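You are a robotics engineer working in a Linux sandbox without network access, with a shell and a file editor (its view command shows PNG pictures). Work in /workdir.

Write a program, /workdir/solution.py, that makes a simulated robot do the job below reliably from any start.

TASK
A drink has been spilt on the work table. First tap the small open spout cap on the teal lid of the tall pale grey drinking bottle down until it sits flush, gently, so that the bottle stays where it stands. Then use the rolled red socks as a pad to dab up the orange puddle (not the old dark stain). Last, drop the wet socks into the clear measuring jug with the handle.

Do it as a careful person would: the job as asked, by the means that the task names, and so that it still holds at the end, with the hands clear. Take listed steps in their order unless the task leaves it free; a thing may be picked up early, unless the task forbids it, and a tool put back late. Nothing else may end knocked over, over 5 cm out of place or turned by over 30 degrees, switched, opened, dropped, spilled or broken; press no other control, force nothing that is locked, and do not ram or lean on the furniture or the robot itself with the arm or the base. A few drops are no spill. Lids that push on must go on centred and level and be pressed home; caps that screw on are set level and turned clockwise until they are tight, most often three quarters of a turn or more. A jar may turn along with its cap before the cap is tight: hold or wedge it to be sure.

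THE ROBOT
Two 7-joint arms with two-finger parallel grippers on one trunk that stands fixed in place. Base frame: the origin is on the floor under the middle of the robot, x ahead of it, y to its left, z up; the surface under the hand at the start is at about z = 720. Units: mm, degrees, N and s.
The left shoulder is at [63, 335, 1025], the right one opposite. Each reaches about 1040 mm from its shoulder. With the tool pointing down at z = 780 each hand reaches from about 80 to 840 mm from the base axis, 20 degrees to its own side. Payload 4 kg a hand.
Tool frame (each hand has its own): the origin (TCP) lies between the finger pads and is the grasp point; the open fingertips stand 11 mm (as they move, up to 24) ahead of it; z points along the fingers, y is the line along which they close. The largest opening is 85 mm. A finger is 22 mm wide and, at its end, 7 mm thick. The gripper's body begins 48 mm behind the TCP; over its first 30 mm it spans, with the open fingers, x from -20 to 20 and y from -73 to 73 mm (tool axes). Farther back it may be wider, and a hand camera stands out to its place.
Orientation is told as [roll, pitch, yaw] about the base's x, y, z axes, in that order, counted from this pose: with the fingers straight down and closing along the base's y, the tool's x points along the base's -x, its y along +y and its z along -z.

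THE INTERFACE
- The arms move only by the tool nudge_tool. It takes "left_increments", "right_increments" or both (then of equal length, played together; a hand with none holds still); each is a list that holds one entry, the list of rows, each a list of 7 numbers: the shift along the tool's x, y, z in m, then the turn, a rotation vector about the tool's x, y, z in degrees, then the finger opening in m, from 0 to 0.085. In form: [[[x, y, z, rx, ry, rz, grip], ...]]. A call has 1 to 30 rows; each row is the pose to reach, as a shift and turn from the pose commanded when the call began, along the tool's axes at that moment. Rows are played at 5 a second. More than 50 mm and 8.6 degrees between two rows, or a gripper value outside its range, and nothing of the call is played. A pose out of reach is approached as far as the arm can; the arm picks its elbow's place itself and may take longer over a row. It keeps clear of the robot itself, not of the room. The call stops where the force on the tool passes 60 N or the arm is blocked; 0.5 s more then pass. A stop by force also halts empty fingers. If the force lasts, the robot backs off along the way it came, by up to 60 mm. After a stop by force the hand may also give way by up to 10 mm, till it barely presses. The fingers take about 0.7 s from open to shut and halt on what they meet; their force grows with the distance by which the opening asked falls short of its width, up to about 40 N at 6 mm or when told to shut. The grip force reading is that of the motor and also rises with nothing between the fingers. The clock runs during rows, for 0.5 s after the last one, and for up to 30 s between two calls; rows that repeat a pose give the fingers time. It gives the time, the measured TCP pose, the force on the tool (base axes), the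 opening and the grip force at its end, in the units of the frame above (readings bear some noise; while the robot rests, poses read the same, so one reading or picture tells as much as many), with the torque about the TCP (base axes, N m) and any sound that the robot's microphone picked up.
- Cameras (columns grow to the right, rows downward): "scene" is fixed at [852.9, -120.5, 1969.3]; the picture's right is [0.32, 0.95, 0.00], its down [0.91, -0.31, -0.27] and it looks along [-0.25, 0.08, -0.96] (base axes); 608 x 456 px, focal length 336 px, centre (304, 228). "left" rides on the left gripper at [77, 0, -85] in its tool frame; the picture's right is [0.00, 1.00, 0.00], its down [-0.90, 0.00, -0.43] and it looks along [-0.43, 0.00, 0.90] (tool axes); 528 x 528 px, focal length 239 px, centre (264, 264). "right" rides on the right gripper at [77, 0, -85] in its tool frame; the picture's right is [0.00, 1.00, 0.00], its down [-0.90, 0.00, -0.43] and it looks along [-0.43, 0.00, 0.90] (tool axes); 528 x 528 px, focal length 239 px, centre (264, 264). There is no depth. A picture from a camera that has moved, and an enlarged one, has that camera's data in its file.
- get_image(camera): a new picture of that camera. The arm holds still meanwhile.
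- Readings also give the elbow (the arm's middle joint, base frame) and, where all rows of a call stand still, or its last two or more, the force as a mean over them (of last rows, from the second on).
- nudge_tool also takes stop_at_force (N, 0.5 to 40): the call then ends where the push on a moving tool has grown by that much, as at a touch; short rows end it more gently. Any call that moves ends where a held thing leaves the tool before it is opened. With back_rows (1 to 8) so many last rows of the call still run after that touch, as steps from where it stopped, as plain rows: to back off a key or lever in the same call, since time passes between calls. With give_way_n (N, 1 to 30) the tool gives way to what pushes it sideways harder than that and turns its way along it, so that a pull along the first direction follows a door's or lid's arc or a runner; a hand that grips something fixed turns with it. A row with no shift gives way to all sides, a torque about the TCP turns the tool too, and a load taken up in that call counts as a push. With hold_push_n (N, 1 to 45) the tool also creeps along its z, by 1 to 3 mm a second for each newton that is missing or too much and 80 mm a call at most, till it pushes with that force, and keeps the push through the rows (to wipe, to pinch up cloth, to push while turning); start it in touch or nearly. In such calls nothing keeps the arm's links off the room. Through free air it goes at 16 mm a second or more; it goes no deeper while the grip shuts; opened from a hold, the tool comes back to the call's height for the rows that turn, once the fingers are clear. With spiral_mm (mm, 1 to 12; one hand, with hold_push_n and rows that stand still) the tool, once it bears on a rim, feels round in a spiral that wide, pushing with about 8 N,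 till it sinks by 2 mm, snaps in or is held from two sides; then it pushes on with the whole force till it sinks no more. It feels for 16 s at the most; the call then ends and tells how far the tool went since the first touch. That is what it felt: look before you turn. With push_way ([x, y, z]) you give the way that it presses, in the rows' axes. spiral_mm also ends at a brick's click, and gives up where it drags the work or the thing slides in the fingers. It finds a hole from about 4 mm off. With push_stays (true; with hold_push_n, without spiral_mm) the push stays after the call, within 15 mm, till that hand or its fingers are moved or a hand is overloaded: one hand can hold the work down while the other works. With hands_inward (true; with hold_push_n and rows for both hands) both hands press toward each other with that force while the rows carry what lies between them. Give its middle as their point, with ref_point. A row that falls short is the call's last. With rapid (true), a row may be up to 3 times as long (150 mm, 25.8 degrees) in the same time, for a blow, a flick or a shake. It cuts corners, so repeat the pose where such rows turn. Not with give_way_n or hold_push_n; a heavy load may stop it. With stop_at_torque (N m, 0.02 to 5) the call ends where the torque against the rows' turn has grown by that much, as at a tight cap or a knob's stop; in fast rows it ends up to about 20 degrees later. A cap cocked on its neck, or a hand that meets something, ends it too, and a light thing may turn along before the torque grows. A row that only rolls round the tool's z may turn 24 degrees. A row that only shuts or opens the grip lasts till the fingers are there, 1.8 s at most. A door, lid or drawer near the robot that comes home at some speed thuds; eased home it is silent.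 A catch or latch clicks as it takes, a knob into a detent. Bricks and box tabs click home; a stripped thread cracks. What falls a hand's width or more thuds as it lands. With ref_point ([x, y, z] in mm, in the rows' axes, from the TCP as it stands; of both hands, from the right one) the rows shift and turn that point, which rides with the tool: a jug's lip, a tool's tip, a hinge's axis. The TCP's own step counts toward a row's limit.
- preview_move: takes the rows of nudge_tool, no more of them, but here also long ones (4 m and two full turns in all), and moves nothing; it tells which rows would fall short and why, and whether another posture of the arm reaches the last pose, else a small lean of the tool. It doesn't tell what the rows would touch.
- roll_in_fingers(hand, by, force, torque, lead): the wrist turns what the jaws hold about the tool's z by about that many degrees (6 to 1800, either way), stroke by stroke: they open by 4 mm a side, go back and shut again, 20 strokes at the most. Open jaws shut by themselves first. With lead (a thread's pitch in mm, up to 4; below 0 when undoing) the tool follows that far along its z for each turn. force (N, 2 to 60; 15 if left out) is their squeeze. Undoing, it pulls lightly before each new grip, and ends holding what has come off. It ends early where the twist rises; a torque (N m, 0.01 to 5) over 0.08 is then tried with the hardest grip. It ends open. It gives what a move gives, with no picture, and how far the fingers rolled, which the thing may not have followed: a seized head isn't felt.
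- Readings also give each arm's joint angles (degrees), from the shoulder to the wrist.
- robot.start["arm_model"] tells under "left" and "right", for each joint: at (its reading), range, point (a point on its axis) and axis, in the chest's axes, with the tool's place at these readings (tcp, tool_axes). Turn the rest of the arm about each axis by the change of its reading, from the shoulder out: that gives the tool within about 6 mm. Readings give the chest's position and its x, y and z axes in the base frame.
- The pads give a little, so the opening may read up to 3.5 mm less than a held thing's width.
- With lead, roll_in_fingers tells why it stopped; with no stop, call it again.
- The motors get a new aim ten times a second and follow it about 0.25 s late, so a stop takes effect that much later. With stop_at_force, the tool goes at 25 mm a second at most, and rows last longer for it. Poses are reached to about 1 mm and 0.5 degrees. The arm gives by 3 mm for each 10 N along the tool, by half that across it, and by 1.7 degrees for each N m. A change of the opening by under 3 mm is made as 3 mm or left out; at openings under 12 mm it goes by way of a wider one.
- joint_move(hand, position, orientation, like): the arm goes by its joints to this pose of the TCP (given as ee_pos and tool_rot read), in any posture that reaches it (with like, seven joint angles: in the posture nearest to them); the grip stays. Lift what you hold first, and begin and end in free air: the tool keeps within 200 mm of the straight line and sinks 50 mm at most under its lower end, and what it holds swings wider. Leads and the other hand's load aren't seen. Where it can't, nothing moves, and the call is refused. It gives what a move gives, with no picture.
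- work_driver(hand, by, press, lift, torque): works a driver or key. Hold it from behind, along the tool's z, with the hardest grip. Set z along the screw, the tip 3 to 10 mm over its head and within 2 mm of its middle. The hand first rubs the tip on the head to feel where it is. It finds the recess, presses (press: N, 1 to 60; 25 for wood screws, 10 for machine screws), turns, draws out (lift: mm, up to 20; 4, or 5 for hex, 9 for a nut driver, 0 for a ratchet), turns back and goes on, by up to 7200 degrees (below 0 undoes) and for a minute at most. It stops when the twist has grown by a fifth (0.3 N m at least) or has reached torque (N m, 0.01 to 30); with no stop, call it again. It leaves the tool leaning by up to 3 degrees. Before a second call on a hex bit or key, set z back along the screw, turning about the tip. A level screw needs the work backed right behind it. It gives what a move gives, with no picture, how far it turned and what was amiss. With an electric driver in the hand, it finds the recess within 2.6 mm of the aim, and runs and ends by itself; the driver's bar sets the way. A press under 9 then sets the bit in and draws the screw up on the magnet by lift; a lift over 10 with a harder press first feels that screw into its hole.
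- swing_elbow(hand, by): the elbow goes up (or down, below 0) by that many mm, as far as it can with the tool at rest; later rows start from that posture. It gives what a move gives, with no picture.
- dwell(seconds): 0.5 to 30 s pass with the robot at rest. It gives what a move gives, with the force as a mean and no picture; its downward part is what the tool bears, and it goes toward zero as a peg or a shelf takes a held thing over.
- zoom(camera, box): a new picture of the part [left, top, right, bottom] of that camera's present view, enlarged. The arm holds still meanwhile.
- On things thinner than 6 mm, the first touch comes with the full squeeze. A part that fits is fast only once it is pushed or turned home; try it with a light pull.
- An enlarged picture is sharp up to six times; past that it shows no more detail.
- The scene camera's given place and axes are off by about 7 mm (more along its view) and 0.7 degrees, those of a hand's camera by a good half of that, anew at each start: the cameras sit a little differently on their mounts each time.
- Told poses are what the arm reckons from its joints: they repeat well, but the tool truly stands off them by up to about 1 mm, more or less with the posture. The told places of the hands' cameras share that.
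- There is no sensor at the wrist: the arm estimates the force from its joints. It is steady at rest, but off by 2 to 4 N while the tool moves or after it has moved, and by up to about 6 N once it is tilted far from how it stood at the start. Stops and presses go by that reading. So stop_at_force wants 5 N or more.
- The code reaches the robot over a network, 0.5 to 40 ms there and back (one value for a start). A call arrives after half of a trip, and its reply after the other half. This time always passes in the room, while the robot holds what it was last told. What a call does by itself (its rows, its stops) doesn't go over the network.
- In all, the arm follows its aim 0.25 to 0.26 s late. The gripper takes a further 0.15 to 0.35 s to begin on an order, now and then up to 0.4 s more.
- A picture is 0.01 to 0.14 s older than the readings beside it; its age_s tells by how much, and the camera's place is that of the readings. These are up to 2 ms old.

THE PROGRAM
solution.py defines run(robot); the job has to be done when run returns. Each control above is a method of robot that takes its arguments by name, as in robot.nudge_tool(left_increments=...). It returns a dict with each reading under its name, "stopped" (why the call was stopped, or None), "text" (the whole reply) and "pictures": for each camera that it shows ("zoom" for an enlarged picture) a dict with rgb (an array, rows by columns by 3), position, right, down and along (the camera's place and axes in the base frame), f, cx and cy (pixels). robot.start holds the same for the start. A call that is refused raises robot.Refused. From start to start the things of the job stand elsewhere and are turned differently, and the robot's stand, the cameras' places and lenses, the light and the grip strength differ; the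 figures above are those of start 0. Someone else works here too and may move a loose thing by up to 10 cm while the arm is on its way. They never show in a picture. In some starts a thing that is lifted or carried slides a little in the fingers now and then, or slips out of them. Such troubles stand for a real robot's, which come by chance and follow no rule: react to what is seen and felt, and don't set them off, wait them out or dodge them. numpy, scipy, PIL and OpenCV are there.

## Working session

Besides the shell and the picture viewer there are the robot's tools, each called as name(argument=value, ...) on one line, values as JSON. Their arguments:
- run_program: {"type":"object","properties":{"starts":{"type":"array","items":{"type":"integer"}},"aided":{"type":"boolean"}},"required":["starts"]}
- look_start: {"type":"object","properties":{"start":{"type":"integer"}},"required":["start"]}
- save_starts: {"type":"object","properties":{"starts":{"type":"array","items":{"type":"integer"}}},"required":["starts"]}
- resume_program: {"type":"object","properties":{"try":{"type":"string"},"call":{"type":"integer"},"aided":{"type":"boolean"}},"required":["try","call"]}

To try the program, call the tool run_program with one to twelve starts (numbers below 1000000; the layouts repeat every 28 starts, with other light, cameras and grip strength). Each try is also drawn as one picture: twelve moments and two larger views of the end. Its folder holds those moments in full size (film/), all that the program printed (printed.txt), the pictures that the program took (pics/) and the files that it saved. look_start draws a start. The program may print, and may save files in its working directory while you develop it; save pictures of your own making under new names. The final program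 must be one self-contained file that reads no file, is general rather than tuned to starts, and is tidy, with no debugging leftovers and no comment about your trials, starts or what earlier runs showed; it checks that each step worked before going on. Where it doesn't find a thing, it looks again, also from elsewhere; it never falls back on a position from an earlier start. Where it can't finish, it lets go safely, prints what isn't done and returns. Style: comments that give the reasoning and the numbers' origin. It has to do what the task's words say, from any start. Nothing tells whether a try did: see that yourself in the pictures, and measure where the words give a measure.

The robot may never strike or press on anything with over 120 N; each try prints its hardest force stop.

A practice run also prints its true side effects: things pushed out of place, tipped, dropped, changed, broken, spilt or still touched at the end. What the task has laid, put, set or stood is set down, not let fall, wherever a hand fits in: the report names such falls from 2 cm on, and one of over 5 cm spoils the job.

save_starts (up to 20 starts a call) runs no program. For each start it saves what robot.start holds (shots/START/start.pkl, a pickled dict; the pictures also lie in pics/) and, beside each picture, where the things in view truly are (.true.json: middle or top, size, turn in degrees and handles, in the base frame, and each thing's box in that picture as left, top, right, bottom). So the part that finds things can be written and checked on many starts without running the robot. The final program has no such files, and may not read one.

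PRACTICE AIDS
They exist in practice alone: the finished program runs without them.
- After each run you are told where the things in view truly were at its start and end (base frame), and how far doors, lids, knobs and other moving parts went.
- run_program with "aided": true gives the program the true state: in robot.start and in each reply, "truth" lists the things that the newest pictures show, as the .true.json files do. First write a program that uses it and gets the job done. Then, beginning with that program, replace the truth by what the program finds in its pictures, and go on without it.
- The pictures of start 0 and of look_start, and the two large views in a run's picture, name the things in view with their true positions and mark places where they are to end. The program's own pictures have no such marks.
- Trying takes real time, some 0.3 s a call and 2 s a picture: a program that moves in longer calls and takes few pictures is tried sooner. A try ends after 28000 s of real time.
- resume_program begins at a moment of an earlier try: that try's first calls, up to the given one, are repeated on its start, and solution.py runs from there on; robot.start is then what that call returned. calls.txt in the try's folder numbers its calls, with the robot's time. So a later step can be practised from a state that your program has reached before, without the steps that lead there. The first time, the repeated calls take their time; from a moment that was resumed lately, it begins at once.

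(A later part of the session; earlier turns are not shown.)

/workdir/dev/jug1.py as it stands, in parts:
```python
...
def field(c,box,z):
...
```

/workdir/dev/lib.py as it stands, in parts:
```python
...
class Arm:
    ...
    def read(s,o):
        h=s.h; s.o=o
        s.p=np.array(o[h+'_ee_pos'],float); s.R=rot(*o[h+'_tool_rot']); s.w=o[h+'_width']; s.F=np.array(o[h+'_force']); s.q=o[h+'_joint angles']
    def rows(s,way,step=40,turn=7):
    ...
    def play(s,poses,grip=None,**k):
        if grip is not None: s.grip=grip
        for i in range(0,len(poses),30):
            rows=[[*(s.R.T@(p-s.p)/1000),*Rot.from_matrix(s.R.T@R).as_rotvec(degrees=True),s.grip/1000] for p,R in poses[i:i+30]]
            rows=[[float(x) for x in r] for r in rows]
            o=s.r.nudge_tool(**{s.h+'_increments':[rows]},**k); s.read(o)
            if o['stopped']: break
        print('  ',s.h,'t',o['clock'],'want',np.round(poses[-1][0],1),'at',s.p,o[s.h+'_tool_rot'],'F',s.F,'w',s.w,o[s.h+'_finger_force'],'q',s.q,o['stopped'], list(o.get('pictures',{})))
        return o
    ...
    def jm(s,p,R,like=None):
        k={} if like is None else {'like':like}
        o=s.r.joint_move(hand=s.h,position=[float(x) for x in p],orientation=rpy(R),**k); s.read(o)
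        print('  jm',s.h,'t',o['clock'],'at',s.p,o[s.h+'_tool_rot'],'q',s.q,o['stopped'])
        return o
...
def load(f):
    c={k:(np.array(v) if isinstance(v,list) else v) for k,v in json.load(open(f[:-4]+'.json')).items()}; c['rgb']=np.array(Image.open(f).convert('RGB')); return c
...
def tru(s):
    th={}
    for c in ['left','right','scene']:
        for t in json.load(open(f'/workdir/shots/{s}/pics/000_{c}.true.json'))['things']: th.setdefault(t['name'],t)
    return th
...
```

View /workdir/pics/m.png

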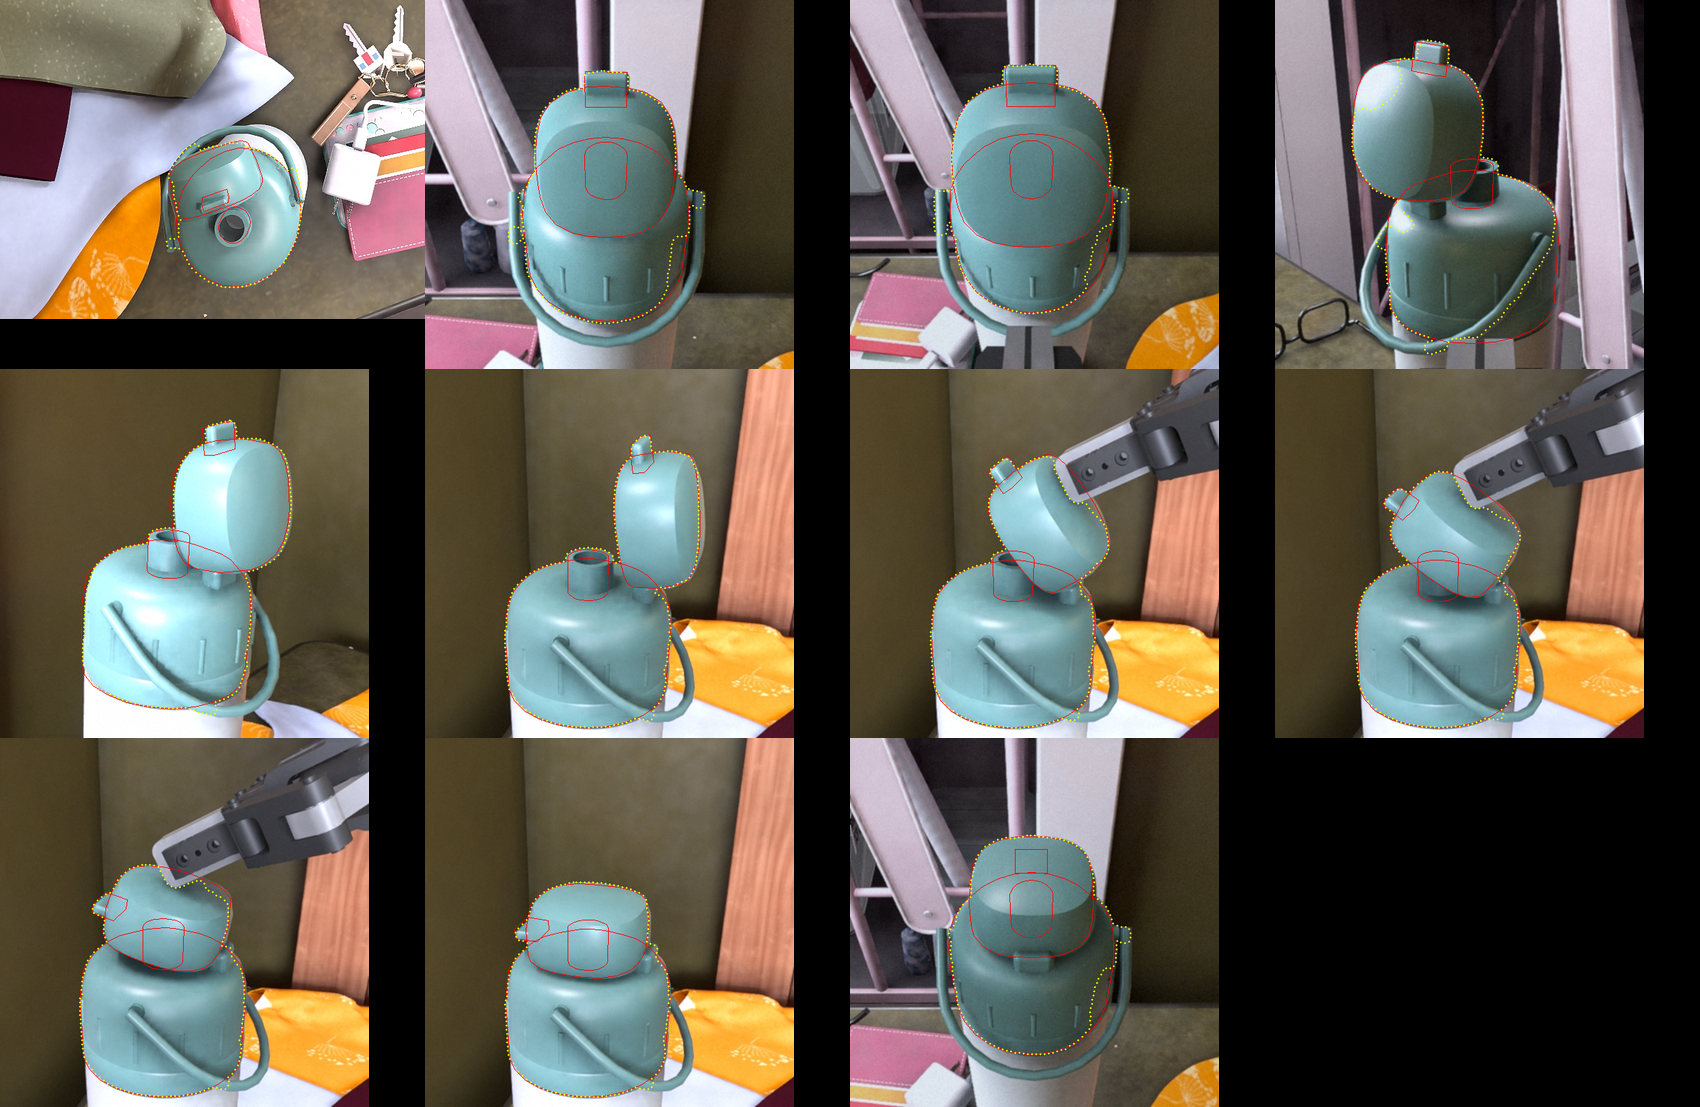

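```bash
cd /workdir; cat > dev/main.py <<'E'
"""Shut the bottle's spout cap, dab up the puddle with the socks, drop them in the jug.

The right hand shuts the cap, the left hand handles the socks. Every thing is
found by its colour or its edges and by a small model of its shape, and is
looked at once more just before it is touched, as it may have been moved.
Units are mm, degrees and N. A pose is [x, y, z, roll, pitch, yaw] (base frame).
"""
from collections import namedtuple

import cv2
import numpy as np
from scipy.optimize import least_squares
from scipy.spatial.transform import Rotation

# The robot and the table, from the robot's description.
TABLE = 720.0
SHOULDER = {"left": np.array([63.0, 335.0, 1025.0]), "right": np.array([63.0, -335.0, 1025.0])}
WRIST_BACK = 310.0            # the wrist joint lies this far behind the TCP
WRIST_REACH = (250.0, 725.0)  # shoulder to wrist, just inside the elbow's range
CAMERA_OUT = 77.0             # the hand camera's place along the tool's x
TIP_AHEAD = 24.0              # shut fingertips, ahead of the TCP
TIP_HALF = 11.0               # half a finger's width
OPEN = 85.0

# The things' sizes, measured in close pictures. Heights are over the table.
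LID_PROFILE = ((43, 196), (43, 230), (41, 244), (34, 252), (18, 259))  # radius, height
HINGE = np.array([-31.0, 0.0, 259.0])  # from the bottle's foot; x is the way the cap shuts
CAP_TOP = 25.0                # the cap's outer face, over its hinge
ROLL_LENGTH, ROLL_RADIUS = 82.0, 26.0
JUG_RIM, JUG_RADIUS = 145.0, 59.0
JUG_FLOOR, JUG_FLOOR_RADIUS = 5.0, 48.0
JUG_HANDLE, JUG_HANDLE_OUT = 128.0, 102.0

Bottle = namedtuple("Bottle", "xy heading angle")  # heading: the way the cap shuts
Socks = namedtuple("Socks", "centre yaw upright")
Jug = namedtuple("Jug", "xy handle")               # handle: its direction, degrees


class Failed(Exception):
    """A step cannot be done."""


class Slipped(Exception):
    """The socks are no longer in the fingers."""


# ---------------------------------------------------------------- geometry

def unit(degrees):
    """Level unit vector(s) in the given direction(s)."""
    angle = np.radians(degrees)
    return np.stack([np.cos(angle), np.sin(angle)], -1)


def bearing(vector):
    return float(np.degrees(np.arctan2(vector[1], vector[0])))


def wrap(degrees):
    return (degrees + 180.0) % 360.0 - 180.0


def distance(a, b):
    """Level distance between two places."""
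    return float(np.hypot(a[0] - b[0], a[1] - b[1]))


def turn(roll=0.0, pitch=0.0, yaw=0.0):
    return Rotation.from_euler("xyz", [roll, pitch, yaw], degrees=True).as_matrix()


def tool_axes(pose):
    """The tool's axes, as columns."""
    return turn(*pose[3:]) @ np.diag([-1.0, 1.0, -1.0])


def ring(radius, height, squareness=2.0):
    """A level ring of points; a squareness over 2 makes it a rounded square."""
    way = unit(np.arange(0, 360, 15))
    way /= (np.abs(way) ** squareness).sum(1, keepdims=True) ** (1 / squareness)
    return np.column_stack([radius * way, np.full(len(way), height)])


def block(*spans):
    """Points at most 12 mm apart that fill a box, given by its x, y and z spans."""
    axes = [np.linspace(low, high, int((high - low) / 12) + 2) for low, high in spans]
    return np.stack(np.meshgrid(*axes), -1).reshape(-1, 3)


LID = np.vstack([ring(radius, height) for radius, height in LID_PROFILE])
SPOUT = np.vstack([ring(10, 250), ring(10, 268)])
CAP = np.vstack([ring(28.5, -3, 2.7), ring(29, 10, 2.7), ring(27, 21, 2.7),
                 ring(4, CAP_TOP)]) + [31, 0, 0]
CAP_TAB = block((55, 67), (-8, 8), (1, 6))
ROLL = np.vstack([ring(ROLL_RADIUS, end * ROLL_LENGTH / 2, 2.5) for end in (-1, 1)])[:, ::-1]
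# The hand in tool axes: fingers, their links, the body, the camera, a held roll.
HAND = np.vstack([block((-11, 11), (-56, 56), (-20, 20)), block((-20, 20), (-73, 73), (-80, -20)),
                  block((-45, 45), (-45, 45), (-170, -80)), block((45, 100), (-25, 25), (-115, -60)),
                  block((-42, 42), (-22, 22), (-15, 30))])


# ---------------------------------------------------------------- pictures

class View:
    """A picture together with its camera."""

    def __init__(self, picture):
        self.rgb = np.ascontiguousarray(picture["rgb"], np.uint8)
        self.position = np.array(picture["position"], float)
        self.axes = np.array([picture["right"], picture["down"], picture["along"]], float)
        self.f = float(picture["f"])
        self.centre = np.array([picture["cx"], picture["cy"]], float) - 0.5
        self.size = np.array(self.rgb.shape[1::-1])

    def pixels(self, points, shift=0.0):
        """Where points show; shift displaces the camera along its own axes."""
        local = (np.asarray(points, float) - self.position) @ self.axes.T - shift
        return self.centre + self.f * local[..., :2] / np.maximum(local[..., 2:], 1.0)

    def on_level(self, pixels, z):
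        """The x, y at which the pixels' rays meet the height z."""
        rays = ((np.asarray(pixels, float) - self.centre) / self.f) @ self.axes[:2] + self.axes[2]
        fall = np.minimum(rays[..., 2:], -1e-3)
        return self.position[:2] + rays[..., :2] * (z - self.position[2]) / fall

    def scale(self, point):
        """mm per pixel at a point."""
        return max(float((point - self.position) @ self.axes[2]), 1.0) / self.f

    def inside(self, pixels, margin=2):
        return ((pixels >= margin) & (pixels < self.size - margin)).all(-1)

    def hsv(self):
        """Hue (degrees, 0 is red), saturation and value (0 to 1), with the grain smoothed."""
        smooth = cv2.GaussianBlur(self.rgb.astype(np.float32) / 255, (0, 0), 0.8)
        hue, saturation, value = cv2.split(cv2.cvtColor(smooth, cv2.COLOR_RGB2HSV))
        return wrap(hue), saturation, value


def teal(view):
    """The lid has a third more green than red; in shade it turns olive, yet keeps some lead."""
    red, green, blue = cv2.split(np.log(cv2.GaussianBlur(view.rgb.astype(np.float32), (0, 0), 1) + 8))
    return (green - red + 0.4 * np.minimum(green - blue, 0.15) > 0.1) & (green - blue > -0.2)


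def red(view):
    """The socks: hue about 0, saturation 0.55 to 0.8."""
    hue, saturation, value = view.hsv()
    return (hue > -15) & (hue < 13) & (saturation > 0.42) & (value > 0.1)


def orange(view, least_saturation):
    """The drink: hue about 28, saturation about 0.6. The table is yellower and under 0.35."""
    hue, saturation, value = view.hsv()
    return (hue > 16) & (hue < 39) & (saturation > least_saturation) & (value > 0.35)


def disc(width):
    return cv2.getStructuringElement(cv2.MORPH_ELLIPSE, (int(width) | 1,) * 2)


def outlines(mask, thinnest=1):
    """Outlines of a mask's patches, without parts thinner than so many pixels."""
    mask = cv2.morphologyEx(mask.astype(np.uint8), cv2.MORPH_OPEN, disc(thinnest))
    found, _ = cv2.findContours(mask, cv2.RETR_EXTERNAL, cv2.CHAIN_APPROX_NONE)
    return [outline[:, 0].astype(float) for outline in found if len(outline) >= 12]


Patch = namedtuple("Patch", "outline xy area length width")


def patches(view, mask, z, thinnest=1):
    """A mask's patches, each with the place and size it would have at the height z."""
    found = []
    for outline in outlines(mask, thinnest):
        shape = view.on_level(outline, z).astype(np.float32)
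        middle, sides, _ = cv2.minAreaRect(shape)
        found.append(Patch(outline, np.array(middle), cv2.contourArea(shape), max(sides), min(sides)))
    return found


def thinned(view, outline):
    """About 100 points of an outline, none from the picture's border."""
    outline = outline[view.inside(outline)]
    return outline[::max(1, len(outline) // 100)]


def outline_gaps(view, parts, outline, shift=0.0):
    """How far (mm) each outline point lies outside the silhouette of some convex parts."""
    gaps = []
    for part in parts:
        pixels = view.pixels(part, shift)
        hull = pixels[cv2.convexHull(pixels.astype(np.float32), returnPoints=False)[:, 0]]
        edges = np.roll(hull, -1, 0) - hull
        normals = edges[:, ::-1] * [1, -1] / (np.linalg.norm(edges, axis=1, keepdims=True) + 1e-9)
        gaps.append((outline @ normals.T - (hull * normals).sum(1)).max(1))
    # Outline pixels lie half a pixel inside the true edge.
    return (np.min(gaps, 0) + 0.5) * view.scale(parts[0].mean(0))


def overlap(view, parts, outline, shift=0.0):
    """Shared over joint area of a patch and the silhouette of some convex parts."""
    seen, drawn = np.zeros((2, *view.rgb.shape[:2]), np.uint8)
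    cv2.fillPoly(seen, [outline.astype(np.int32)], 1)
    for part in parts:
        pixels = np.clip(view.pixels(part, shift), -5000, 5000)
        cv2.fillConvexPoly(drawn, cv2.convexHull(np.round(pixels).astype(np.int32)), 1)
    return (seen & drawn).sum() / max((seen | drawn).sum(), 1)


def fit(gaps, guesses, spreads):
    """The parameters, searched from each guess, that best close the outline gaps.

    Gaps of many mm (shade, glare, something in front) count for little. The
    spreads say how far each parameter is expected to lie from its guess.
    """
    spreads = np.array(spreads, float)

    def solve(guess, softness):
        def residuals(change):
            gap = gaps(guess + change * spreads) / softness
            return np.r_[0.5 * np.sign(gap) * np.sqrt(np.log1p(gap ** 2)), change]
        return residuals

    results = []
    for guess in np.array(guesses, float):
        change = np.zeros(len(guess))
        for softness in (8.0, 1.5):
            result = least_squares(solve(guess, softness), change, x_scale="jac", max_nfev=15)
            change = result.x
        results.append((result.cost, guess + change * spreads))
    return min(results, key=lambda result: result[0])[1]


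# ---------------------------------------------------------------- finding the bottle

LID_LEVEL = TABLE + 255.0  # the middle of the lid together with its cap


def bottle_parts(x, y, heading, angle):
    swing = turn(pitch=-angle).T
    parts = (LID, SPOUT, CAP @ swing + HINGE, CAP_TAB @ swing + HINGE)
    place = turn(yaw=heading).T
    return [part @ place + [x, y, TABLE] for part in parts]


def lid_places(view):
    """Places of teal patches that are about as wide as the lid, the fullest first."""
    found = []
    for patch in patches(view, teal(view), LID_LEVEL, 3):
        scale = view.scale(np.r_[patch.xy, LID_LEVEL])
        across = np.sqrt(cv2.contourArea(patch.outline.astype(np.float32))) * scale
        if 45 < across < 150 and distance(patch.xy, SHOULDER["right"]) < 1150:
            found.append((abs(across - 85), patch.xy))
    return [xy for _, xy in sorted(found, key=lambda entry: entry[0])]


def fit_bottle(views, near, known=None):
    """The bottle as close views of one hand camera show it, or None if they show none."""
    seen = []
    for view in views:
        # Parts under 7 mm thick are left out: that is the carry loop.
        found = outlines(teal(view), 7 / view.scale(np.r_[near, LID_LEVEL]))
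        if not found:
            return None
        # Shade can cut the cap off the lid, so all large patches count.
        largest = max(len(outline) for outline in found)
        found = [outline for outline in found if len(outline) > largest / 2]
        seen.append((view, found, thinned(view, np.vstack(found))))

    def gaps(p):
        parts = bottle_parts(*p[:4])
        return np.concatenate([outline_gaps(view, parts, points, p[4:]) for view, _, points in seen])

    # The camera's own shift is fitted too: it is some 4 mm off, and more along its view.
    if known is None:
        guesses = [[*near, heading, 80, 0, 0, 0] for heading in range(0, 360, 60)]
        p = fit(gaps, guesses, [100, 100, 200, 100, 4, 4, 8])
    else:
        guesses = [[*near, known.heading, angle, 0, 0, 0] for angle in (5, 45, 85)]
        p = fit(gaps, guesses, [100, 100, 3, 100, 4, 4, 8])
    parts = bottle_parts(*p[:4])
    match = min(sum(overlap(view, parts, outline, p[4:]) for outline in found) for view, found, _ in seen)
    close = np.mean(np.abs(gaps(p)) < 2.5)
    note("bottle", p, match, close)
    if match < 0.6 or close < 0.55:
        return None
    return Bottle(p[:2], wrap(p[2]), p[3])


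# ---------------------------------------------------------------- finding the socks

def roll_parts(x, y, z, yaw, tilt=0.0):
    return [ROLL @ turn(pitch=tilt, yaw=yaw).T + [x, y, z]]


def fit_socks(view, patch):
    """The roll that explains a red patch, lying or on its end, and how well it does."""
    points = thinned(view, patch.outline)
    results = []
    for tilt, height in ((0, ROLL_RADIUS + 2), (90, ROLL_LENGTH / 2)):
        level = TABLE + height
        xy = view.on_level(patch.outline.mean(0), level)
        p = fit(lambda p: outline_gaps(view, roll_parts(*p, tilt), points),
                [[*xy, level, yaw] for yaw in ((0,) if tilt else (0, 60, 120))], [50, 50, 2, 200])
        match = overlap(view, roll_parts(*p, tilt), patch.outline)
        results.append((match, Socks(p[:3], p[3] % 180, tilt > 0)))
    return max(results, key=lambda result: result[0])


def find_socks(view, near=None):
    """The red patch that has the roll's size and shape, or None."""
    results = []
    for patch in patches(view, red(view), TABLE + ROLL_RADIUS, 3):
        if (1800 < patch.area < 12000 and patch.width > 38 and patch.length < 160
                and distance(patch.xy, SHOULDER["left"]) < 800
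                and view.inside(patch.outline).mean() > 0.9
                and (near is None or distance(patch.xy, near) < 250)):
            results.append(fit_socks(view, patch))
    note("socks", results)
    match, socks = max(results, key=lambda result: result[0], default=(0, None))
    return socks if match > 0.78 else None


def held_socks(view, pose):
    """The held roll's middle in tool axes and its tilt in the fingers, or None if unseen."""
    axes = tool_axes(pose)
    between = view.pixels(pose[:3])
    found = [outline for outline in outlines(red(view), 5) if len(outline) > 150]
    if not found:
        return None
    outline = max(found, key=lambda o: cv2.pointPolygonTest(o.astype(np.float32), tuple(between), True))
    points = thinned(view, outline)

    def parts(p):
        # The fingers squash the roll, so its width is fitted as well.
        roll = (ROLL * [1, p[4], 1]) @ turn(pitch=p[3]).T + p[:3]
        return [roll @ axes.T + pose[:3]]

    p = fit(lambda p: outline_gaps(view, parts(p), points),
            [[0, 0, 8, tilt, 0.6] for tilt in (0, -40, 40, 90)], [20, 4, 10, 40, 0.3])
    match = overlap(view, parts(p), outline)
    note("held", p, match)
    return (p[:3], p[3]) if match > 0.7 else None


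# ---------------------------------------------------------------- finding the puddle

def find_puddle(views):
    """The puddle's place and radius, or None.

    It is a compact, deeply orange patch on bare table (wooden things are
    paler), and being flat it shows at the same place from every side.
    """
    sightings = []
    for view in views:
        saturation = view.hsv()[1]
        found = []
        for patch in patches(view, orange(view, 0.48), TABLE):
            # The hull takes in a lamp's white reflection.
            hull = cv2.convexHull(patch.outline.astype(np.int32))
            area = cv2.contourArea(view.on_level(hull[:, 0], TABLE).astype(np.float32))
            if not (1200 < area < 20000 and patch.length < 1.8 * patch.width and patch.area > 0.45 * area
                    and distance(patch.xy, SHOULDER["left"]) < 750):
                continue
            around = np.c_[patch.xy + (patch.length / 2 + 15) * unit(np.arange(0, 360, 10)), np.full(36, TABLE)]
            around = view.pixels(around)
            around = np.round(around[view.inside(around)]).astype(int)
            bare = np.sum(saturation[around[:, 1], around[:, 0]] < 0.42) / 36
            if bare > 0.6:
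                found.append(patch)
        sightings.append(found)
    note("puddles", [[(p.xy, p.area, p.length, p.width) for p in found] for found in sightings])
    best, most = None, 1
    for patch in sum(sightings, []):
        agreeing = sum(any(distance(other.xy, patch.xy) < 30 and abs(other.length - patch.length) < 20
                           for other in found) for found in sightings)
        if agreeing > most:
            best, most = patch, agreeing
    return None if best is None else (best.xy, best.length / 2)


def wet_points(view, xy, radius):
    """Points of the table, within the radius, on which a close view shows the drink."""
    mask = cv2.morphologyEx(orange(view, 0.40).astype(np.uint8), cv2.MORPH_OPEN, disc(5))
    points = view.on_level(np.argwhere(mask)[:, ::-1], TABLE)
    return points[np.linalg.norm(points - xy, axis=1) < radius]


# ---------------------------------------------------------------- finding the jug

def edge_field(view, corner, shape, cell, z, shift=0.0):
    """Edge directions in the picture as redrawn on a level grid at the height z.

    A cell holds the doubled angle of its gradient as a complex number. Its size
    nears 1 at any clean edge, so the jug's faint lines count as much as bold ones.
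    """
    grid = np.stack(np.meshgrid(*map(np.arange, shape), indexing="ij"), -1) * cell + corner
    pixels = view.pixels(np.dstack([grid, np.full(shape, z)]), [0, 0, shift]).astype(np.float32)
    inside = view.inside(pixels)
    if not inside.any():
        return np.zeros(shape, complex)
    level = cv2.remap(np.log(view.rgb.astype(np.float32) + 12), pixels[..., 0], pixels[..., 1],
                      cv2.INTER_LINEAR, borderMode=cv2.BORDER_REPLICATE)
    # Brightness, and blue against yellow: clear plastic greys the table behind it.
    channels = np.dstack([level.mean(2), 2 * level[..., 2] - level[..., 0] - level[..., 1]])
    gx, gy = np.gradient(cv2.GaussianBlur(channels, (0, 0), 0.7), axis=(0, 1))
    real, imaginary, energy = (cv2.GaussianBlur(term.sum(2), (0, 0), 1)
                               for term in (gx * gx - gy * gy, 2 * gx * gy, gx * gx + gy * gy))
    return (real + 1j * imaginary) * inside / (energy + np.median(energy[inside]) + 1e-9)


def ring_votes(field, cell, radius):
    """For each cell, how much of a circle round it runs along edges (1 at most)."""
    reach = int(radius / cell) + 4
    x, y = np.mgrid[-reach:reach + 1, -reach:reach + 1] * cell
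    weight = np.exp(-0.5 * ((np.hypot(x, y) - radius) / 1.2) ** 2)
    kernel = weight / weight.sum() * np.exp(2j * np.arctan2(y, x))
    return sum(cv2.filter2D(part(field).astype(np.float32), -1, part(kernel).astype(np.float32),
                            borderType=cv2.BORDER_CONSTANT) for part in (np.real, np.imag))


def jug_votes(view, corner, shape, cell, shift=0.0):
    """For each cell, how well the rim and the floor of a jug standing there are seen."""
    rim = ring_votes(edge_field(view, corner, shape, cell, TABLE + JUG_RIM, shift), cell, JUG_RADIUS)
    floor = ring_votes(edge_field(view, corner, shape, cell, TABLE + JUG_FLOOR, shift), cell, JUG_FLOOR_RADIUS)
    return 0.6 * rim + 0.4 * cv2.dilate(floor, disc(6 / cell))


def jug_places(views, count=3):
    """The likeliest places of the jug within the left arm's reach."""
    corner, shape, cell = np.array([100.0, -300.0]), (400, 650), 2.0
    # Each view's votes are widened by what its camera may be off.
    votes = sum(cv2.dilate(jug_votes(view, corner, shape, cell), disc(22 / cell)) for view in views)
    votes = cv2.GaussianBlur(votes, (0, 0), 2)
    places = []
    for _ in range(count):
        row, column = np.unravel_index(votes.argmax(), shape)
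        places.append(corner + cell * np.array([row, column]))
        note("jug place", places[-1], votes.max())
        cv2.circle(votes, (int(column), int(row)), int(JUG_RADIUS / cell), -1, -1)
    return places


def line_votes(field, corner, cell, line):
    """How much of a polyline runs along edges."""
    shares = np.linspace(0, 1, 8)[:, None, None]
    steps = np.diff(line, axis=0)
    cells = np.round((line[:-1] + shares * steps - corner) / cell).astype(int)
    cells = np.clip(cells, 0, np.array(field.shape) - 1)
    along = np.exp(2j * np.arctan2(steps[:, 1], steps[:, 0]))
    return -np.mean(np.real(field[cells[..., 0], cells[..., 1]] / along))


def fit_jug(view, near):
    """The jug within 150 mm of a place, from a close view, and how clearly it is seen."""
    cell, shape = 1.25, (420, 420)
    corner = near - cell * np.array(shape) / 2
    # The camera may sit some 10 mm off along its view, which scales the rings.
    best = (-1.0, None, 0.0)
    for shift in (-12, -6, 0, 6, 12):
        votes = jug_votes(view, corner, shape, cell, shift)
        peak = np.array(np.unravel_index(votes.argmax(), shape))
        if votes.max() > best[0]:
            best = (float(votes.max()), corner + cell * peak, shift)
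    clearness, xy, shift = best

    # The handle is a 20 mm strip; the pouring lip stands out 11 mm opposite it.
    rim = edge_field(view, corner, shape, cell, TABLE + JUG_RIM, shift)
    strip = edge_field(view, corner, shape, cell, TABLE + JUG_HANDLE, shift)

    def handle_votes(way):
        lip = xy + np.array([[61, 66, 70, 66, 61]]).T * unit(way + 180 + np.array([-22, -12, 0, 12, 22]))
        sides = [xy + np.outer([64, 80, 96], unit(way)) + side * unit(way + 90) for side in (-10, 10)]
        return line_votes(rim, corner, cell, lip) + np.mean([line_votes(strip, corner, cell, s) for s in sides])

    ways = np.arange(0, 360, 2)
    votes = [handle_votes(way) for way in ways]
    note("jug", xy, clearness, shift, ways[np.argmax(votes)], max(votes))
    return Jug(xy, float(ways[np.argmax(votes)])), clearness


def jug_clearance(pose, jug):
    """The least distance between the jug and the hand, as it sinks to this pose."""
    points = HAND @ tool_axes(pose).T + pose[:3]
    points = points[points[:, 2] < TABLE + JUG_RIM + 15, :2] - jug.xy
    if not len(points):
        return np.inf
    # Circles along the handle's line stand for the lip, the body and the handle.
    circles = ((-50, 21), (0, JUG_RADIUS + 1), (72, 13), (JUG_HANDLE_OUT - 11, 13))
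    return min(np.linalg.norm(points - out * unit(jug.handle), axis=1).min() - radius
               for out, radius in circles)


# ---------------------------------------------------------------- the arms

class Arm:
    """One arm, moved to poses in the base frame."""

    def __init__(self, robot, side):
        self.robot, self.side = robot, side
        self.aim = np.zeros(6)  # the commanded pose, from which the rows count
        self._read(robot.start)
        self.aim = self.pose.copy()
        self.opening = min(self.width, OPEN)
        self.holding = False

    def _read(self, reply):
        self.pose = np.r_[reply[self.side + "_ee_pos"], reply[self.side + "_tool_rot"]].astype(float)
        # Angles are kept unwrapped, so that the wrist turns back the way it came.
        self.pose[3:] = self.aim[3:] + wrap(self.pose[3:] - self.aim[3:])
        self.width = reply[self.side + "_width"]

    def _play(self, poses, **options):
        for first in range(0, len(poses), 30):
            batch = poses[first:first + 30]
            axes = tool_axes(self.aim)
            rows = [np.r_[axes.T @ (pose[:3] - self.aim[:3]) / 1000,
                          Rotation.from_matrix(axes.T @ tool_axes(pose)).as_rotvec(degrees=True),
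                          self.opening / 1000].tolist() for pose in batch]
            reply = self.robot.nudge_tool(**{self.side + "_increments": [rows]}, **options)
            self.aim = batch[-1].copy()
            self._read(reply)
            if reply["stopped"] or "hold_push_n" in options:
                self.aim = self.pose.copy()
            if self.holding and self.width < 15:
                self.holding = False
                raise Slipped
            if reply["stopped"]:
                break
        return reply

    def move(self, *goals, step=40.0, **options):
        """Goes through the goals in straight lines, by at most step mm and 7 degrees a row."""
        poses, last = [], self.aim
        for goal in np.array(goals, float):
            change = goal - last
            count = int(max(np.linalg.norm(change[:3]) / step, np.abs(change[3:]).sum() / 7)) + 1
            poses += [last + change * (i + 1) / count for i in range(count)]
            last = goal
        return self._play(poses, **options)

    def go(self, *goals, step=40.0, within=4.0):
        """Moves through free air and makes sure that the hand arrives."""
        for _ in range(3):
            self.move(*goals, step=step)
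            miss = np.abs(self.pose - goals[-1])
            if np.linalg.norm(miss[:3]) < within and miss[3:].max() < within / 2:
                return True
            self.aim, goals = self.pose.copy(), goals[-1:]
        return False

    def at_height(self, z):
        return np.r_[self.aim[:2], z, self.aim[3:]]

    def grip(self, opening):
        self.opening = opening
        self._play([self.aim] * 4)

    def push(self, force, seconds):
        """Bears with this force on what the hand touches below it."""
        down = tool_axes(self.aim).T @ [0.0, 0.0, -1.0]
        self._play([self.aim] * int(5 * seconds), hold_push_n=force, push_way=down.tolist())

    def reaches(self, pose):
        wrist = pose[:3] - WRIST_BACK * tool_axes(pose)[:, 2]
        return WRIST_REACH[0] < np.linalg.norm(wrist - SHOULDER[self.side]) < WRIST_REACH[1]

    def look(self):
        return photograph(self.robot, self.side)

    def zoom(self, view, point, radius):
        """An enlarged picture of what lies round a point of the present view."""
        half = np.clip(radius / view.scale(point), 30, view.size.min() / 2 - 1)
        middle = np.clip(view.pixels(point), half, view.size - half)
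        box = [int(edge) for edge in np.r_[middle - half, middle + half]]
        return View(self.robot.zoom(camera=self.side, box=box)["pictures"]["zoom"])


def photograph(robot, camera):
    return View(robot.get_image(camera=camera)["pictures"][camera])


# ---------------------------------------------------------------- step 1: the cap

class CapShutter:
    """Swings the cap shut with the right hand's shut fingertips."""

    # The fingers point 30 degrees under level, the camera on top: the bottle may
    # stand too far off for a hand that points down, and the cap's face stays in
    # front of the fingertips all the way from upright to flat.
    PITCH = 60.0
    HIGH = TABLE + 420.0  # the open cap reaches 330 mm over the table
    FLUSH = 4.0           # degrees; the cap's catch holds it 7 degrees ajar until it clicks

    def __init__(self, robot, arm):
        self.robot, self.arm = robot, arm

    def run(self):
        self.arm.opening = 0.0
        bottle = self.search()
        presses = 0
        for _ in range(8):
            # Each press is firmer than the last; the catch takes about 5 N.
            pressed, clicked = self.shut(bottle, force=8.0 + 3.0 * presses)
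            presses += pressed
            bottle = self.inspect(bottle.xy, bottle if pressed else None) or self.search()
            if pressed and bottle.angle < self.FLUSH * (2 if clicked else 1):
                return
        raise Failed("the cap does not sit flush")

    def pose(self, position, way):
        return np.r_[position, 0.0, self.PITCH, way - 180.0]

    def park(self):
        """Draws back in front of the shoulder, clear of the left arm and of the view."""
        self.arm.go(self.arm.at_height(max(self.arm.aim[2], self.HIGH)),
                    self.pose([600.0, SHOULDER["right"][1], self.HIGH + 20], 0.0))

    def search(self):
        for way in (None, 0.0, -25.0, 25.0):
            if way is None:
                view = photograph(self.robot, "scene")
            else:
                self.park()
                self.arm.go(self.pose(self.arm.aim[:3] + [0, 0, 100], way))
                view = self.arm.look()
            for place in lid_places(view)[:3]:
                bottle = self.inspect(place) or self.inspect(place)
                if bottle:
                    return bottle
        raise Failed("the bottle was not found")

    def close_view(self, near):
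        """An enlarged view of the lid and its rough place, or None; it may have been moved."""
        view = self.arm.look()
        places = [place for place in lid_places(view) if distance(place, near) < 200]
        if not places:
            return None
        return self.arm.zoom(view, np.r_[places[0], LID_LEVEL], 95), places[0]

    def inspect(self, near, known=None):
        """Measures the bottle from two sides, 30 degrees apart."""
        way = bearing(near - SHOULDER["right"][:2])
        views = []
        for aside, height in ((140.0, -10.0), (0.0, 0.0)):
            xy = near - 230 * unit(way) + aside * unit(way + 90)
            self.arm.go(self.pose(np.r_[xy, self.HIGH + height - 40], way))
            seen = self.close_view(near)
            if seen is None:
                return None
            views.append(seen[0])
        return fit_bottle(views, seen[1], known)

    def touching(self, bottle, angle, gap=0.0):
        """The pose that puts the fingertips' edge on the cap's face at this angle."""
        reach = bearing(bottle.xy - SHOULDER["right"][:2])
        pose = self.pose(np.zeros(3), reach + np.clip(wrap(bottle.heading - reach), -30, 30))
        axes = tool_axes(pose)
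        along, _, out = turn(pitch=-angle, yaw=bottle.heading).T
        hinge = turn(yaw=bottle.heading) @ HINGE + np.r_[bottle.xy, TABLE]
        # Far from the hinge the push is small and cannot tip the bottle. The
        # touch ends over the bottle's middle, where the table takes the press.
        lever = np.interp(angle, [10, 80], [47, 40])
        edge = TIP_HALF * abs(out @ axes[:, 0]) + 7 * abs(out @ axes[:, 1])
        pose[:3] = hinge + lever * along + (CAP_TOP + edge + gap) * out - TIP_AHEAD * axes[:, 2]
        return pose

    def shut(self, bottle, force):
        """Follows the cap down its arc and presses it home. Returns (pressed, clicked)."""
        first = max(bottle.angle + 5, 14)
        ready = self.touching(bottle, first, gap=30)
        arc = [self.touching(bottle, angle) for angle in np.arange(12, first + 5, 5)[::-1]]
        if abs(wrap(bottle.heading - (ready[5] + 180))) > 100 or not all(map(self.arm.reaches, arc)):
            raise Failed("the cap's outer face is out of reach")
        back = ready.copy()
        back[:3] += np.r_[-50 * unit(ready[5] + 180), 30]
        self.arm.go(back)
        seen = self.close_view(bottle.xy)
        again = seen and fit_bottle([seen[0]], seen[1], bottle)
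        if not again or distance(again.xy, bottle.xy) > 10:
            return False, False
        if not self.arm.go(ready, step=20):
            raise Failed("the hand does not get to the cap")
        replies = [self.arm.move(*arc, step=5, stop_at_force=7)]
        if not replies[0]["stopped"]:
            # The last bit goes straight down, so that it drags the bottle nowhere.
            # Aiming under the shut cap's face lets the arm's give build up the force.
            shut = self.touching(bottle, 0.0)[2]
            replies.append(self.arm.move(self.arm.at_height(shut - force), step=2, stop_at_force=force))
            self.arm.move(self.arm.at_height(shut + 40), step=15)
        else:
            self.arm.go(back, step=15)
        return True, any("click" in reply["text"] for reply in replies)


# ---------------------------------------------------------------- steps 2 and 3: the socks

class SpillCleaner:
    """Dabs up the puddle with the socks and drops them in the jug, with the left hand."""

    # The hand works at a yaw near 180 degrees, the middle of its last joint's range.
    SURVEYS = ([520, 320, 1150, 0, 0, 180], [450, 150, 1150, 0, 0, 120], [450, 500, 1150, 0, 0, 240])
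    ABOVE_JUG = TABLE + JUG_RIM + 85.0  # held socks clear the rim by 45 mm
    CARRY = TABLE + 100.0               # they clear low things, and a slip is a short fall
    LOWEST = TABLE + TIP_AHEAD + 3.0    # the fingertips stay off the table
    PAD = (64.0, 20.0)                  # the middle of the roll's underside, along and across
    GAP = 15.0                          # room kept from the jug

    def __init__(self, robot, arm):
        self.robot, self.arm = robot, arm
        self.jug = self.puddle = self.socks = None
        self.dry = False

    def stand_by(self, number=0):
        self.travel(np.array(self.SURVEYS[number], float))

    def travel(self, goal):
        """Goes to a pose over the top of the jug."""
        high = self.ABOVE_JUG
        step = 25 if self.arm.holding else 40
        way = [self.arm.at_height(high)] if self.arm.aim[2] < high - 5 else []
        if goal[2] < high - 5:
            way.append(np.r_[goal[:2], high, goal[3:]])
        return self.arm.go(*way, goal, step=step)

    def carry(self, goal):
        """Goes to a low pose, straight if that keeps clear of the jug."""
        start = self.arm.at_height(max(self.arm.aim[2], goal[2]))
        if min(jug_clearance(pose, self.jug) for pose in np.linspace(start, goal, 20)) < self.GAP:
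            return self.travel(goal)
        return self.arm.go(start, goal, step=25)

    def viewing(self, xy, z, yaw, ahead):
        """The pose that puts a place so far ahead of the point under the camera."""
        return np.r_[xy + (CAMERA_OUT - ahead) * unit(yaw), z, 0.0, 0.0, yaw]

    # -- searching

    def survey(self):
        """Finds the puddle and the jug, from more viewpoints if need be."""
        views = [View(self.robot.start["pictures"]["left"])]
        for number in range(len(self.SURVEYS)):
            self.stand_by(number)
            fresh = [self.arm.look(), photograph(self.robot, "scene")]
            views += fresh
            self.puddle = self.puddle or find_puddle(views)
            if self.jug is None:
                self.jug = self.search_jug(fresh)
            if self.puddle and self.jug:
                return
        raise Failed("the %s was not found" % ("jug" if self.puddle else "puddle"))

    def search_jug(self, views):
        for place in jug_places(views):
            jug = self.inspect_jug(place)
            if jug:
                return jug
        return None

    def inspect_jug(self, near):
        """Measures the jug from above, following it if it is not where it was seen."""
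        for yaw in (180.0, 180.0, 220.0):
            self.travel(self.viewing(near, TABLE + 290, yaw, ahead=20))
            jug, clearness = fit_jug(self.arm.look(), near)
            if clearness < 0.35:
                return None
            if distance(jug.xy, near) < 30:
                return jug
            near = jug.xy
        return None

    def search_socks(self):
        socks = find_socks(self.arm.look())
        for number in range(len(self.SURVEYS)):
            if socks is None:
                self.stand_by(number)
                socks = find_socks(self.arm.look()) or find_socks(photograph(self.robot, "scene"))
        if socks is None:
            raise Failed("the socks were not found")
        return socks

    def in_jug(self, socks):
        return distance(socks.centre, self.jug.xy) < JUG_RADIUS - 20

    # -- picking up

    def best_pose(self, position, angles):
        """Of some orientations, the one in reach that leans and turns least and clears the jug."""
        def merit(pose):
            # The last joint is in the middle of its range when the camera is farthest out.
            twist = abs(pose[5] - 180 - bearing(pose[:2] - SHOULDER["left"][:2]))
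            if twist > 155 or not self.arm.reaches(pose):
                return -np.inf
            room = min(jug_clearance(pose, self.jug), 2 * self.GAP)
            return room - 0.5 * abs(pose[3]) - 0.3 * abs(pose[4]) - 0.02 * twist

        pose = max((np.r_[position, angle] for angle in angles), key=merit)
        note("pose", pose, merit(pose), jug_clearance(pose, self.jug))
        if merit(pose) == -np.inf or jug_clearance(pose, self.jug) < 0:
            raise Failed("there is no room for the hand")
        return pose

    def grasp_pose(self, socks):
        """Across the roll, just over its middle, so that it stands out under the fingertips."""
        yaws = range(30, 331, 30) if socks.upright else socks.yaw + np.array([-180, 0, 180])
        over = 15.0 if socks.upright else 8.0
        return self.best_pose(socks.centre + [0, 0, over],
                              [(roll, pitch, yaw) for yaw in yaws
                               for roll in (0, -8, 8, -15, 15) for pitch in (0, -12, 12, -25, 25)])

    def pick_up(self):
        socks = self.socks or self.search_socks()
        self.socks = None
        for _ in range(8):
            if self.in_jug(socks):
                raise Failed("the socks lie in the jug too early")
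            grasp = self.grasp_pose(socks)
            self.arm.opening = OPEN
            self.travel(np.r_[grasp[:2], self.ABOVE_JUG - 30, grasp[3:]])
            seen = find_socks(self.arm.look(), socks.centre)
            if seen is None or not self.same(seen, socks, 25):
                socks = seen or self.search_socks()
                continue
            # A last look from just over the roll, where nothing has been touched yet.
            socks, grasp = seen, self.grasp_pose(seen)
            self.carry(grasp + [0, 0, 60, 0, 0, 0])
            seen = find_socks(self.arm.look(), socks.centre)
            if seen is not None and not self.same(seen, socks, 10):
                socks = seen
                continue
            self.arm.move(grasp, step=5, stop_at_force=7)
            if self.arm.pose[2] < grasp[2] + 8:
                self.arm.grip(0.0)
                # The full grip squeezes the roll to about 40 mm.
                if 28 < self.arm.width < 65:
                    self.arm.holding, self.picked = True, socks
                    self.arm.go(self.arm.at_height(self.CARRY), step=15)
                    return
                self.arm.grip(OPEN)
            self.arm.go(self.arm.at_height(self.ABOVE_JUG))
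            socks = self.search_socks()
        raise Failed("the socks could not be picked up")

    @staticmethod
    def same(one, other, within):
        turned = abs(wrap(2 * (one.yaw - other.yaw))) / 2
        return (distance(one.centre, other.centre) < within and one.upright == other.upright
                and (one.upright or turned < within))

    # -- dabbing

    def look_at_puddle(self, ahead, z):
        """The points that are still wet, seen past the end of the held roll."""
        xy, radius = self.puddle
        pose = self.viewing(xy, z, self.arm.aim[5], ahead)
        self.carry(pose)
        view = self.arm.look()
        self.held = held_socks(view, self.arm.pose)
        wet = wet_points(self.arm.zoom(view, np.r_[xy, TABLE], radius + 40), xy, radius + 30)
        note("wet", len(wet), wet.min(0) if len(wet) else None, wet.max(0) if len(wet) else None)
        return wet

    def spots(self, wet, yaw):
        """Places for the pad's middle, in strips, that together cover the wet points."""
        axes = unit(np.array([yaw, yaw + 90.0]))
        groups = [wet @ axes.T]
        for axis in (1, 0):
            pieces = []
            for group in groups:
                offsets = group[:, axis] - group[:, axis].min()
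                count = int(offsets.max() / self.PAD[axis]) + 1
                index = (offsets * count / (offsets.max() + 1e-6)).astype(int)
                pieces += [group[index == i] for i in np.unique(index)]
            groups = pieces
        return [(group.min(0) + group.max(0)) / 2 @ axes for group in groups]

    def press(self, pose):
        """One dab: straight down, a light press while the pad soaks, straight up."""
        self.arm.go(pose + [0, 0, 22, 0, 0, 0], step=20)
        self.arm.move(self.arm.at_height(self.LOWEST), step=4, stop_at_force=6)
        self.arm.push(5.0, seconds=1.4)
        touch = self.arm.pose[2]
        self.arm.move(self.arm.at_height(touch + 22), step=15)
        return touch

    def dab(self):
        lean = self.arm.aim[3:5]
        level = self.best_pose(np.r_[self.puddle[0], self.picked.centre[2] + 8],
                               [(*lean, self.arm.aim[5] + change) for change in range(-180, 181, 15)])
        self.carry(np.r_[level[:2], self.CARRY, level[3:]])
        for _ in range(8):
            # A lamp's reflection can hide a drop from one viewpoint, but not from two.
            wet = self.look_at_puddle(-12, self.CARRY)
            if not len(wet):
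                wet = self.look_at_puddle(-30, self.CARRY + 50)
            if not len(wet):
                self.dry = True
                return
            for spot in self.spots(wet, level[5]):
                level[2] = self.press(np.r_[spot, level[2:]])
        raise Failed("some of the puddle is left")

    # -- dropping

    def drop(self):
        for _ in range(5):
            over = np.r_[self.jug.xy, self.ABOVE_JUG, 0.0, 0.0, self.arm.aim[5]]
            self.travel(self.viewing(self.jug.xy, self.ABOVE_JUG + 20, over[5], ahead=10))
            view = self.arm.look()
            jug, clearness = fit_jug(view, self.jug.xy)
            if clearness < 0.3:
                self.jug = None
                self.survey()
                continue
            moved, self.jug = distance(jug.xy, self.jug.xy) > 25, jug
            if moved:
                continue
            held = held_socks(view, self.arm.pose)
            over[:2] = jug.xy - (held[0][0] * tool_axes(over)[:2, 0] if held else 0.0)
            self.arm.go(over, step=25)
            jug, clearness = fit_jug(self.arm.look(), jug.xy)
            if distance(jug.xy, self.jug.xy) > 12:
                continue
            # The roll goes half in. Deeper, the fingers' links would wedge in the jug as they open.
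            release = TABLE + JUG_RIM
            self.arm.move(self.arm.at_height(release), step=5, stop_at_force=6)
            if self.arm.pose[2] > release + 6:
                self.arm.go(over, step=15)
                continue
            self.arm.holding = False
            self.arm.grip(2 * ROLL_RADIUS + 12)
            self.arm.go(over, step=15)
            return
        raise Failed("the socks do not go into the jug")

    def run(self):
        self.survey()
        for _ in range(8):
            try:
                self.pick_up()
                if not self.dry:
                    self.dab()
                self.drop()
            except Slipped:
                self.arm.go(self.arm.at_height(max(self.arm.aim[2], self.ABOVE_JUG)))
            self.socks = self.search_socks()
            if self.dry and self.in_jug(self.socks):
                return
        raise Failed("the socks are not in the jug")

    def let_go(self):
        """Sets held socks down where they lay."""
        if self.arm.holding:
            try:
                self.travel(np.r_[self.picked.centre[:2], self.CARRY, 0.0, 0.0, self.arm.aim[5]])
                self.arm.move(self.arm.at_height(self.LOWEST), step=5, stop_at_force=6)
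            except Slipped:
                pass
            self.arm.holding = False
            self.arm.grip(OPEN)


def run(robot):
    shutter = CapShutter(robot, Arm(robot, "right"))
    cleaner = SpillCleaner(robot, Arm(robot, "left"))
    steps = ["shutting the cap", "dabbing up the puddle", "dropping the socks in the jug"]
    try:
        cleaner.stand_by()
        shutter.run()
        del steps[0]
        shutter.park()
        cleaner.run()
        print("Done: the cap is shut, the puddle is dabbed up and the socks are in the jug.")
    except (Failed, robot.Refused) as reason:
        print("Not done: %s (%s)." % (", ".join(steps[cleaner.dry:]), reason))
        cleaner.let_go()
        shutter.park()
    cleaner.stand_by()
E
cat > dev/tail.py <<'E'


def note(*a):
    def f(x):
        if isinstance(x,np.ndarray): return np.round(x.astype(float),1).tolist()
        if isinstance(x,(list,tuple)): return [f(y) for y in x]
        if isinstance(x,(float,np.floating)): return round(float(x),2)
        if isinstance(x,np.integer): return int(x)
        return x
    print('#',*[f(x) for x in a])
class Spy:
    def __init__(s,r): s.r=r; s.start=r.start; s.Refused=r.Refused; s.n=0; s.last={}
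    def __getattr__(s,name):
        def call(**k):
            o=getattr(s.r,name)(**k); s.n+=1
            if name=='nudge_tool':
                h='left' if 'left_increments' in k else 'right'
                ex=[l for l in o['text'].split('\n') if not l.startswith(('clock','left_','right_','chest','left joints','right joints'))]
                print(s.n,h[0],o['clock'],len(k[h+'_increments'][0]),o[h+'_ee_pos'],o[h+'_tool_rot'],'F',o[h+'_force'],'w',o[h+'_width'],'q',[int(q) for q in o[h+'_joint angles']],{a:b for a,b in k.items() if 'incr' not in a and a!='push_way'} or '',' | '.join(e[:110] for e in ex))
            else: print(s.n,name,k.get('camera'))
            if name!='zoom':
              for t in o.get('truth') or []:
                if t['name'] in('rolled socks','measuring jug','water bottle','spout cap'):
                    v=[t['centre'],t.get('yaw'),t.get('tilt'),t.get('now')]
                    if t['name']=='measuring jug': v[0]=np.round(np.array(v[0][:2])-11.5*unit(t['yaw']),0).tolist()
                    if name=='get_image' and s.last.get(t['name'])!=v: print('   T',t['name'],*[x for x in v if x is not None]); s.last[t['name']]=v
            return o
        return call
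_run=run
def run(robot): _run(Spy(robot))
E
cat > dev/mk.sh <<'E'
cd /workdir; cat dev/main.py dev/tail.py > solution.py; cp solution.py dev/sol.py
E
sh dev/mk.sh
cat > dev/t_start.py <<'E'
import sys,time; sys.path.insert(0,'/workdir/dev')
from lib import tru,jugaxis,pickle,np
import sol
N=sol.note; sol.note=lambda *a:None
for s in range(56):
    d=pickle.load(open(f'/workdir/shots/{s}/start.pkl','rb')); t=tru(s); C=np.array(t['spout cap']['centre'])
    V={n:sol.View(c) for n,c in d['pictures'].items()}
    t0=time.time()
    lp=[(p-C[:2]-[38,0]).round().tolist() for p in sol.lid_places(V['scene'])]
    S=t['rolled socks']; so=[]
    for n in('left','scene'):
        k=sol.find_socks(V[n]); so.append(None if k is None else ((k.centre-S['centre']).round().tolist(),round(sol.wrap(2*(k.yaw-S['yaw']))/2),'UP' if k.upright else ''))
    p=sol.find_puddle([V['left'],V['scene']])
    print(s,lp,so,None if p is None else ((p[0]-C[:2]-[-362,299]).round().tolist(),round(p[1])),round(time.time()-t0,1))
E
python3 dev/t_start.py
```

```text
0 [[3.0, 4.0]] [([4.0, -8.0, -1.0], 1, ''), ([4.0, -6.0, -2.0], 1, '')] ([-6.0, -8.0], 38) 0.3
1 [[-13.0, 5.0]] [([-2.0, -7.0, -1.0], -1, ''), ([-11.0, -8.0, -2.0], 0, '')] ([-11.0, -6.0], 37) 0.3
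2 [[-12.0, 4.0]] [([-4.0, -7.0, -1.0], 1, ''), ([3.0, -5.0, -2.0], 1, '')] ([-17.0, -7.0], 39) 0.1
3 [[-4.0, 13.0]] [([0.0, -8.0, -1.0], 0, ''), ([2.0, -2.0, -2.0], 0, '')] ([-7.0, -5.0], 39) 0.3
4 [[-10.0, -6.0]] [([9.0, -5.0, -1.0], 0, ''), ([0.0, -11.0, -2.0], -4, '')] ([-9.0, -5.0], 38) 0.4
5 [[-9.0, 5.0]] [([-4.0, -5.0, -1.0], 0, ''), ([4.0, 8.0, -2.0], -3, '')] ([-12.0, -4.0], 39) 0.2
6 [[-8.0, 17.0]] [([-1.0, -1.0, -2.0], -1, ''), ([-6.0, 3.0, -2.0], 0, '')] ([-16.0, -7.0], 36) 0.4
7 [[10.0, 13.0]] [([-5.0, -5.0, -1.0], 1, ''), ([17.0, 1.0, -2.0], 0, '')] None 0.2
8 [[-13.0, 15.0]] [([-6.0, 7.0, -2.0], 0, ''), ([6.0, 12.0, -1.0], -1, '')] ([-14.0, 5.0], 38) 0.2
9 [[17.0, 7.0]] [([1.0, -2.0, -2.0], -1, ''), ([23.0, -11.0, -2.0], 0, '')] ([-11.0, 2.0], 39) 0.3
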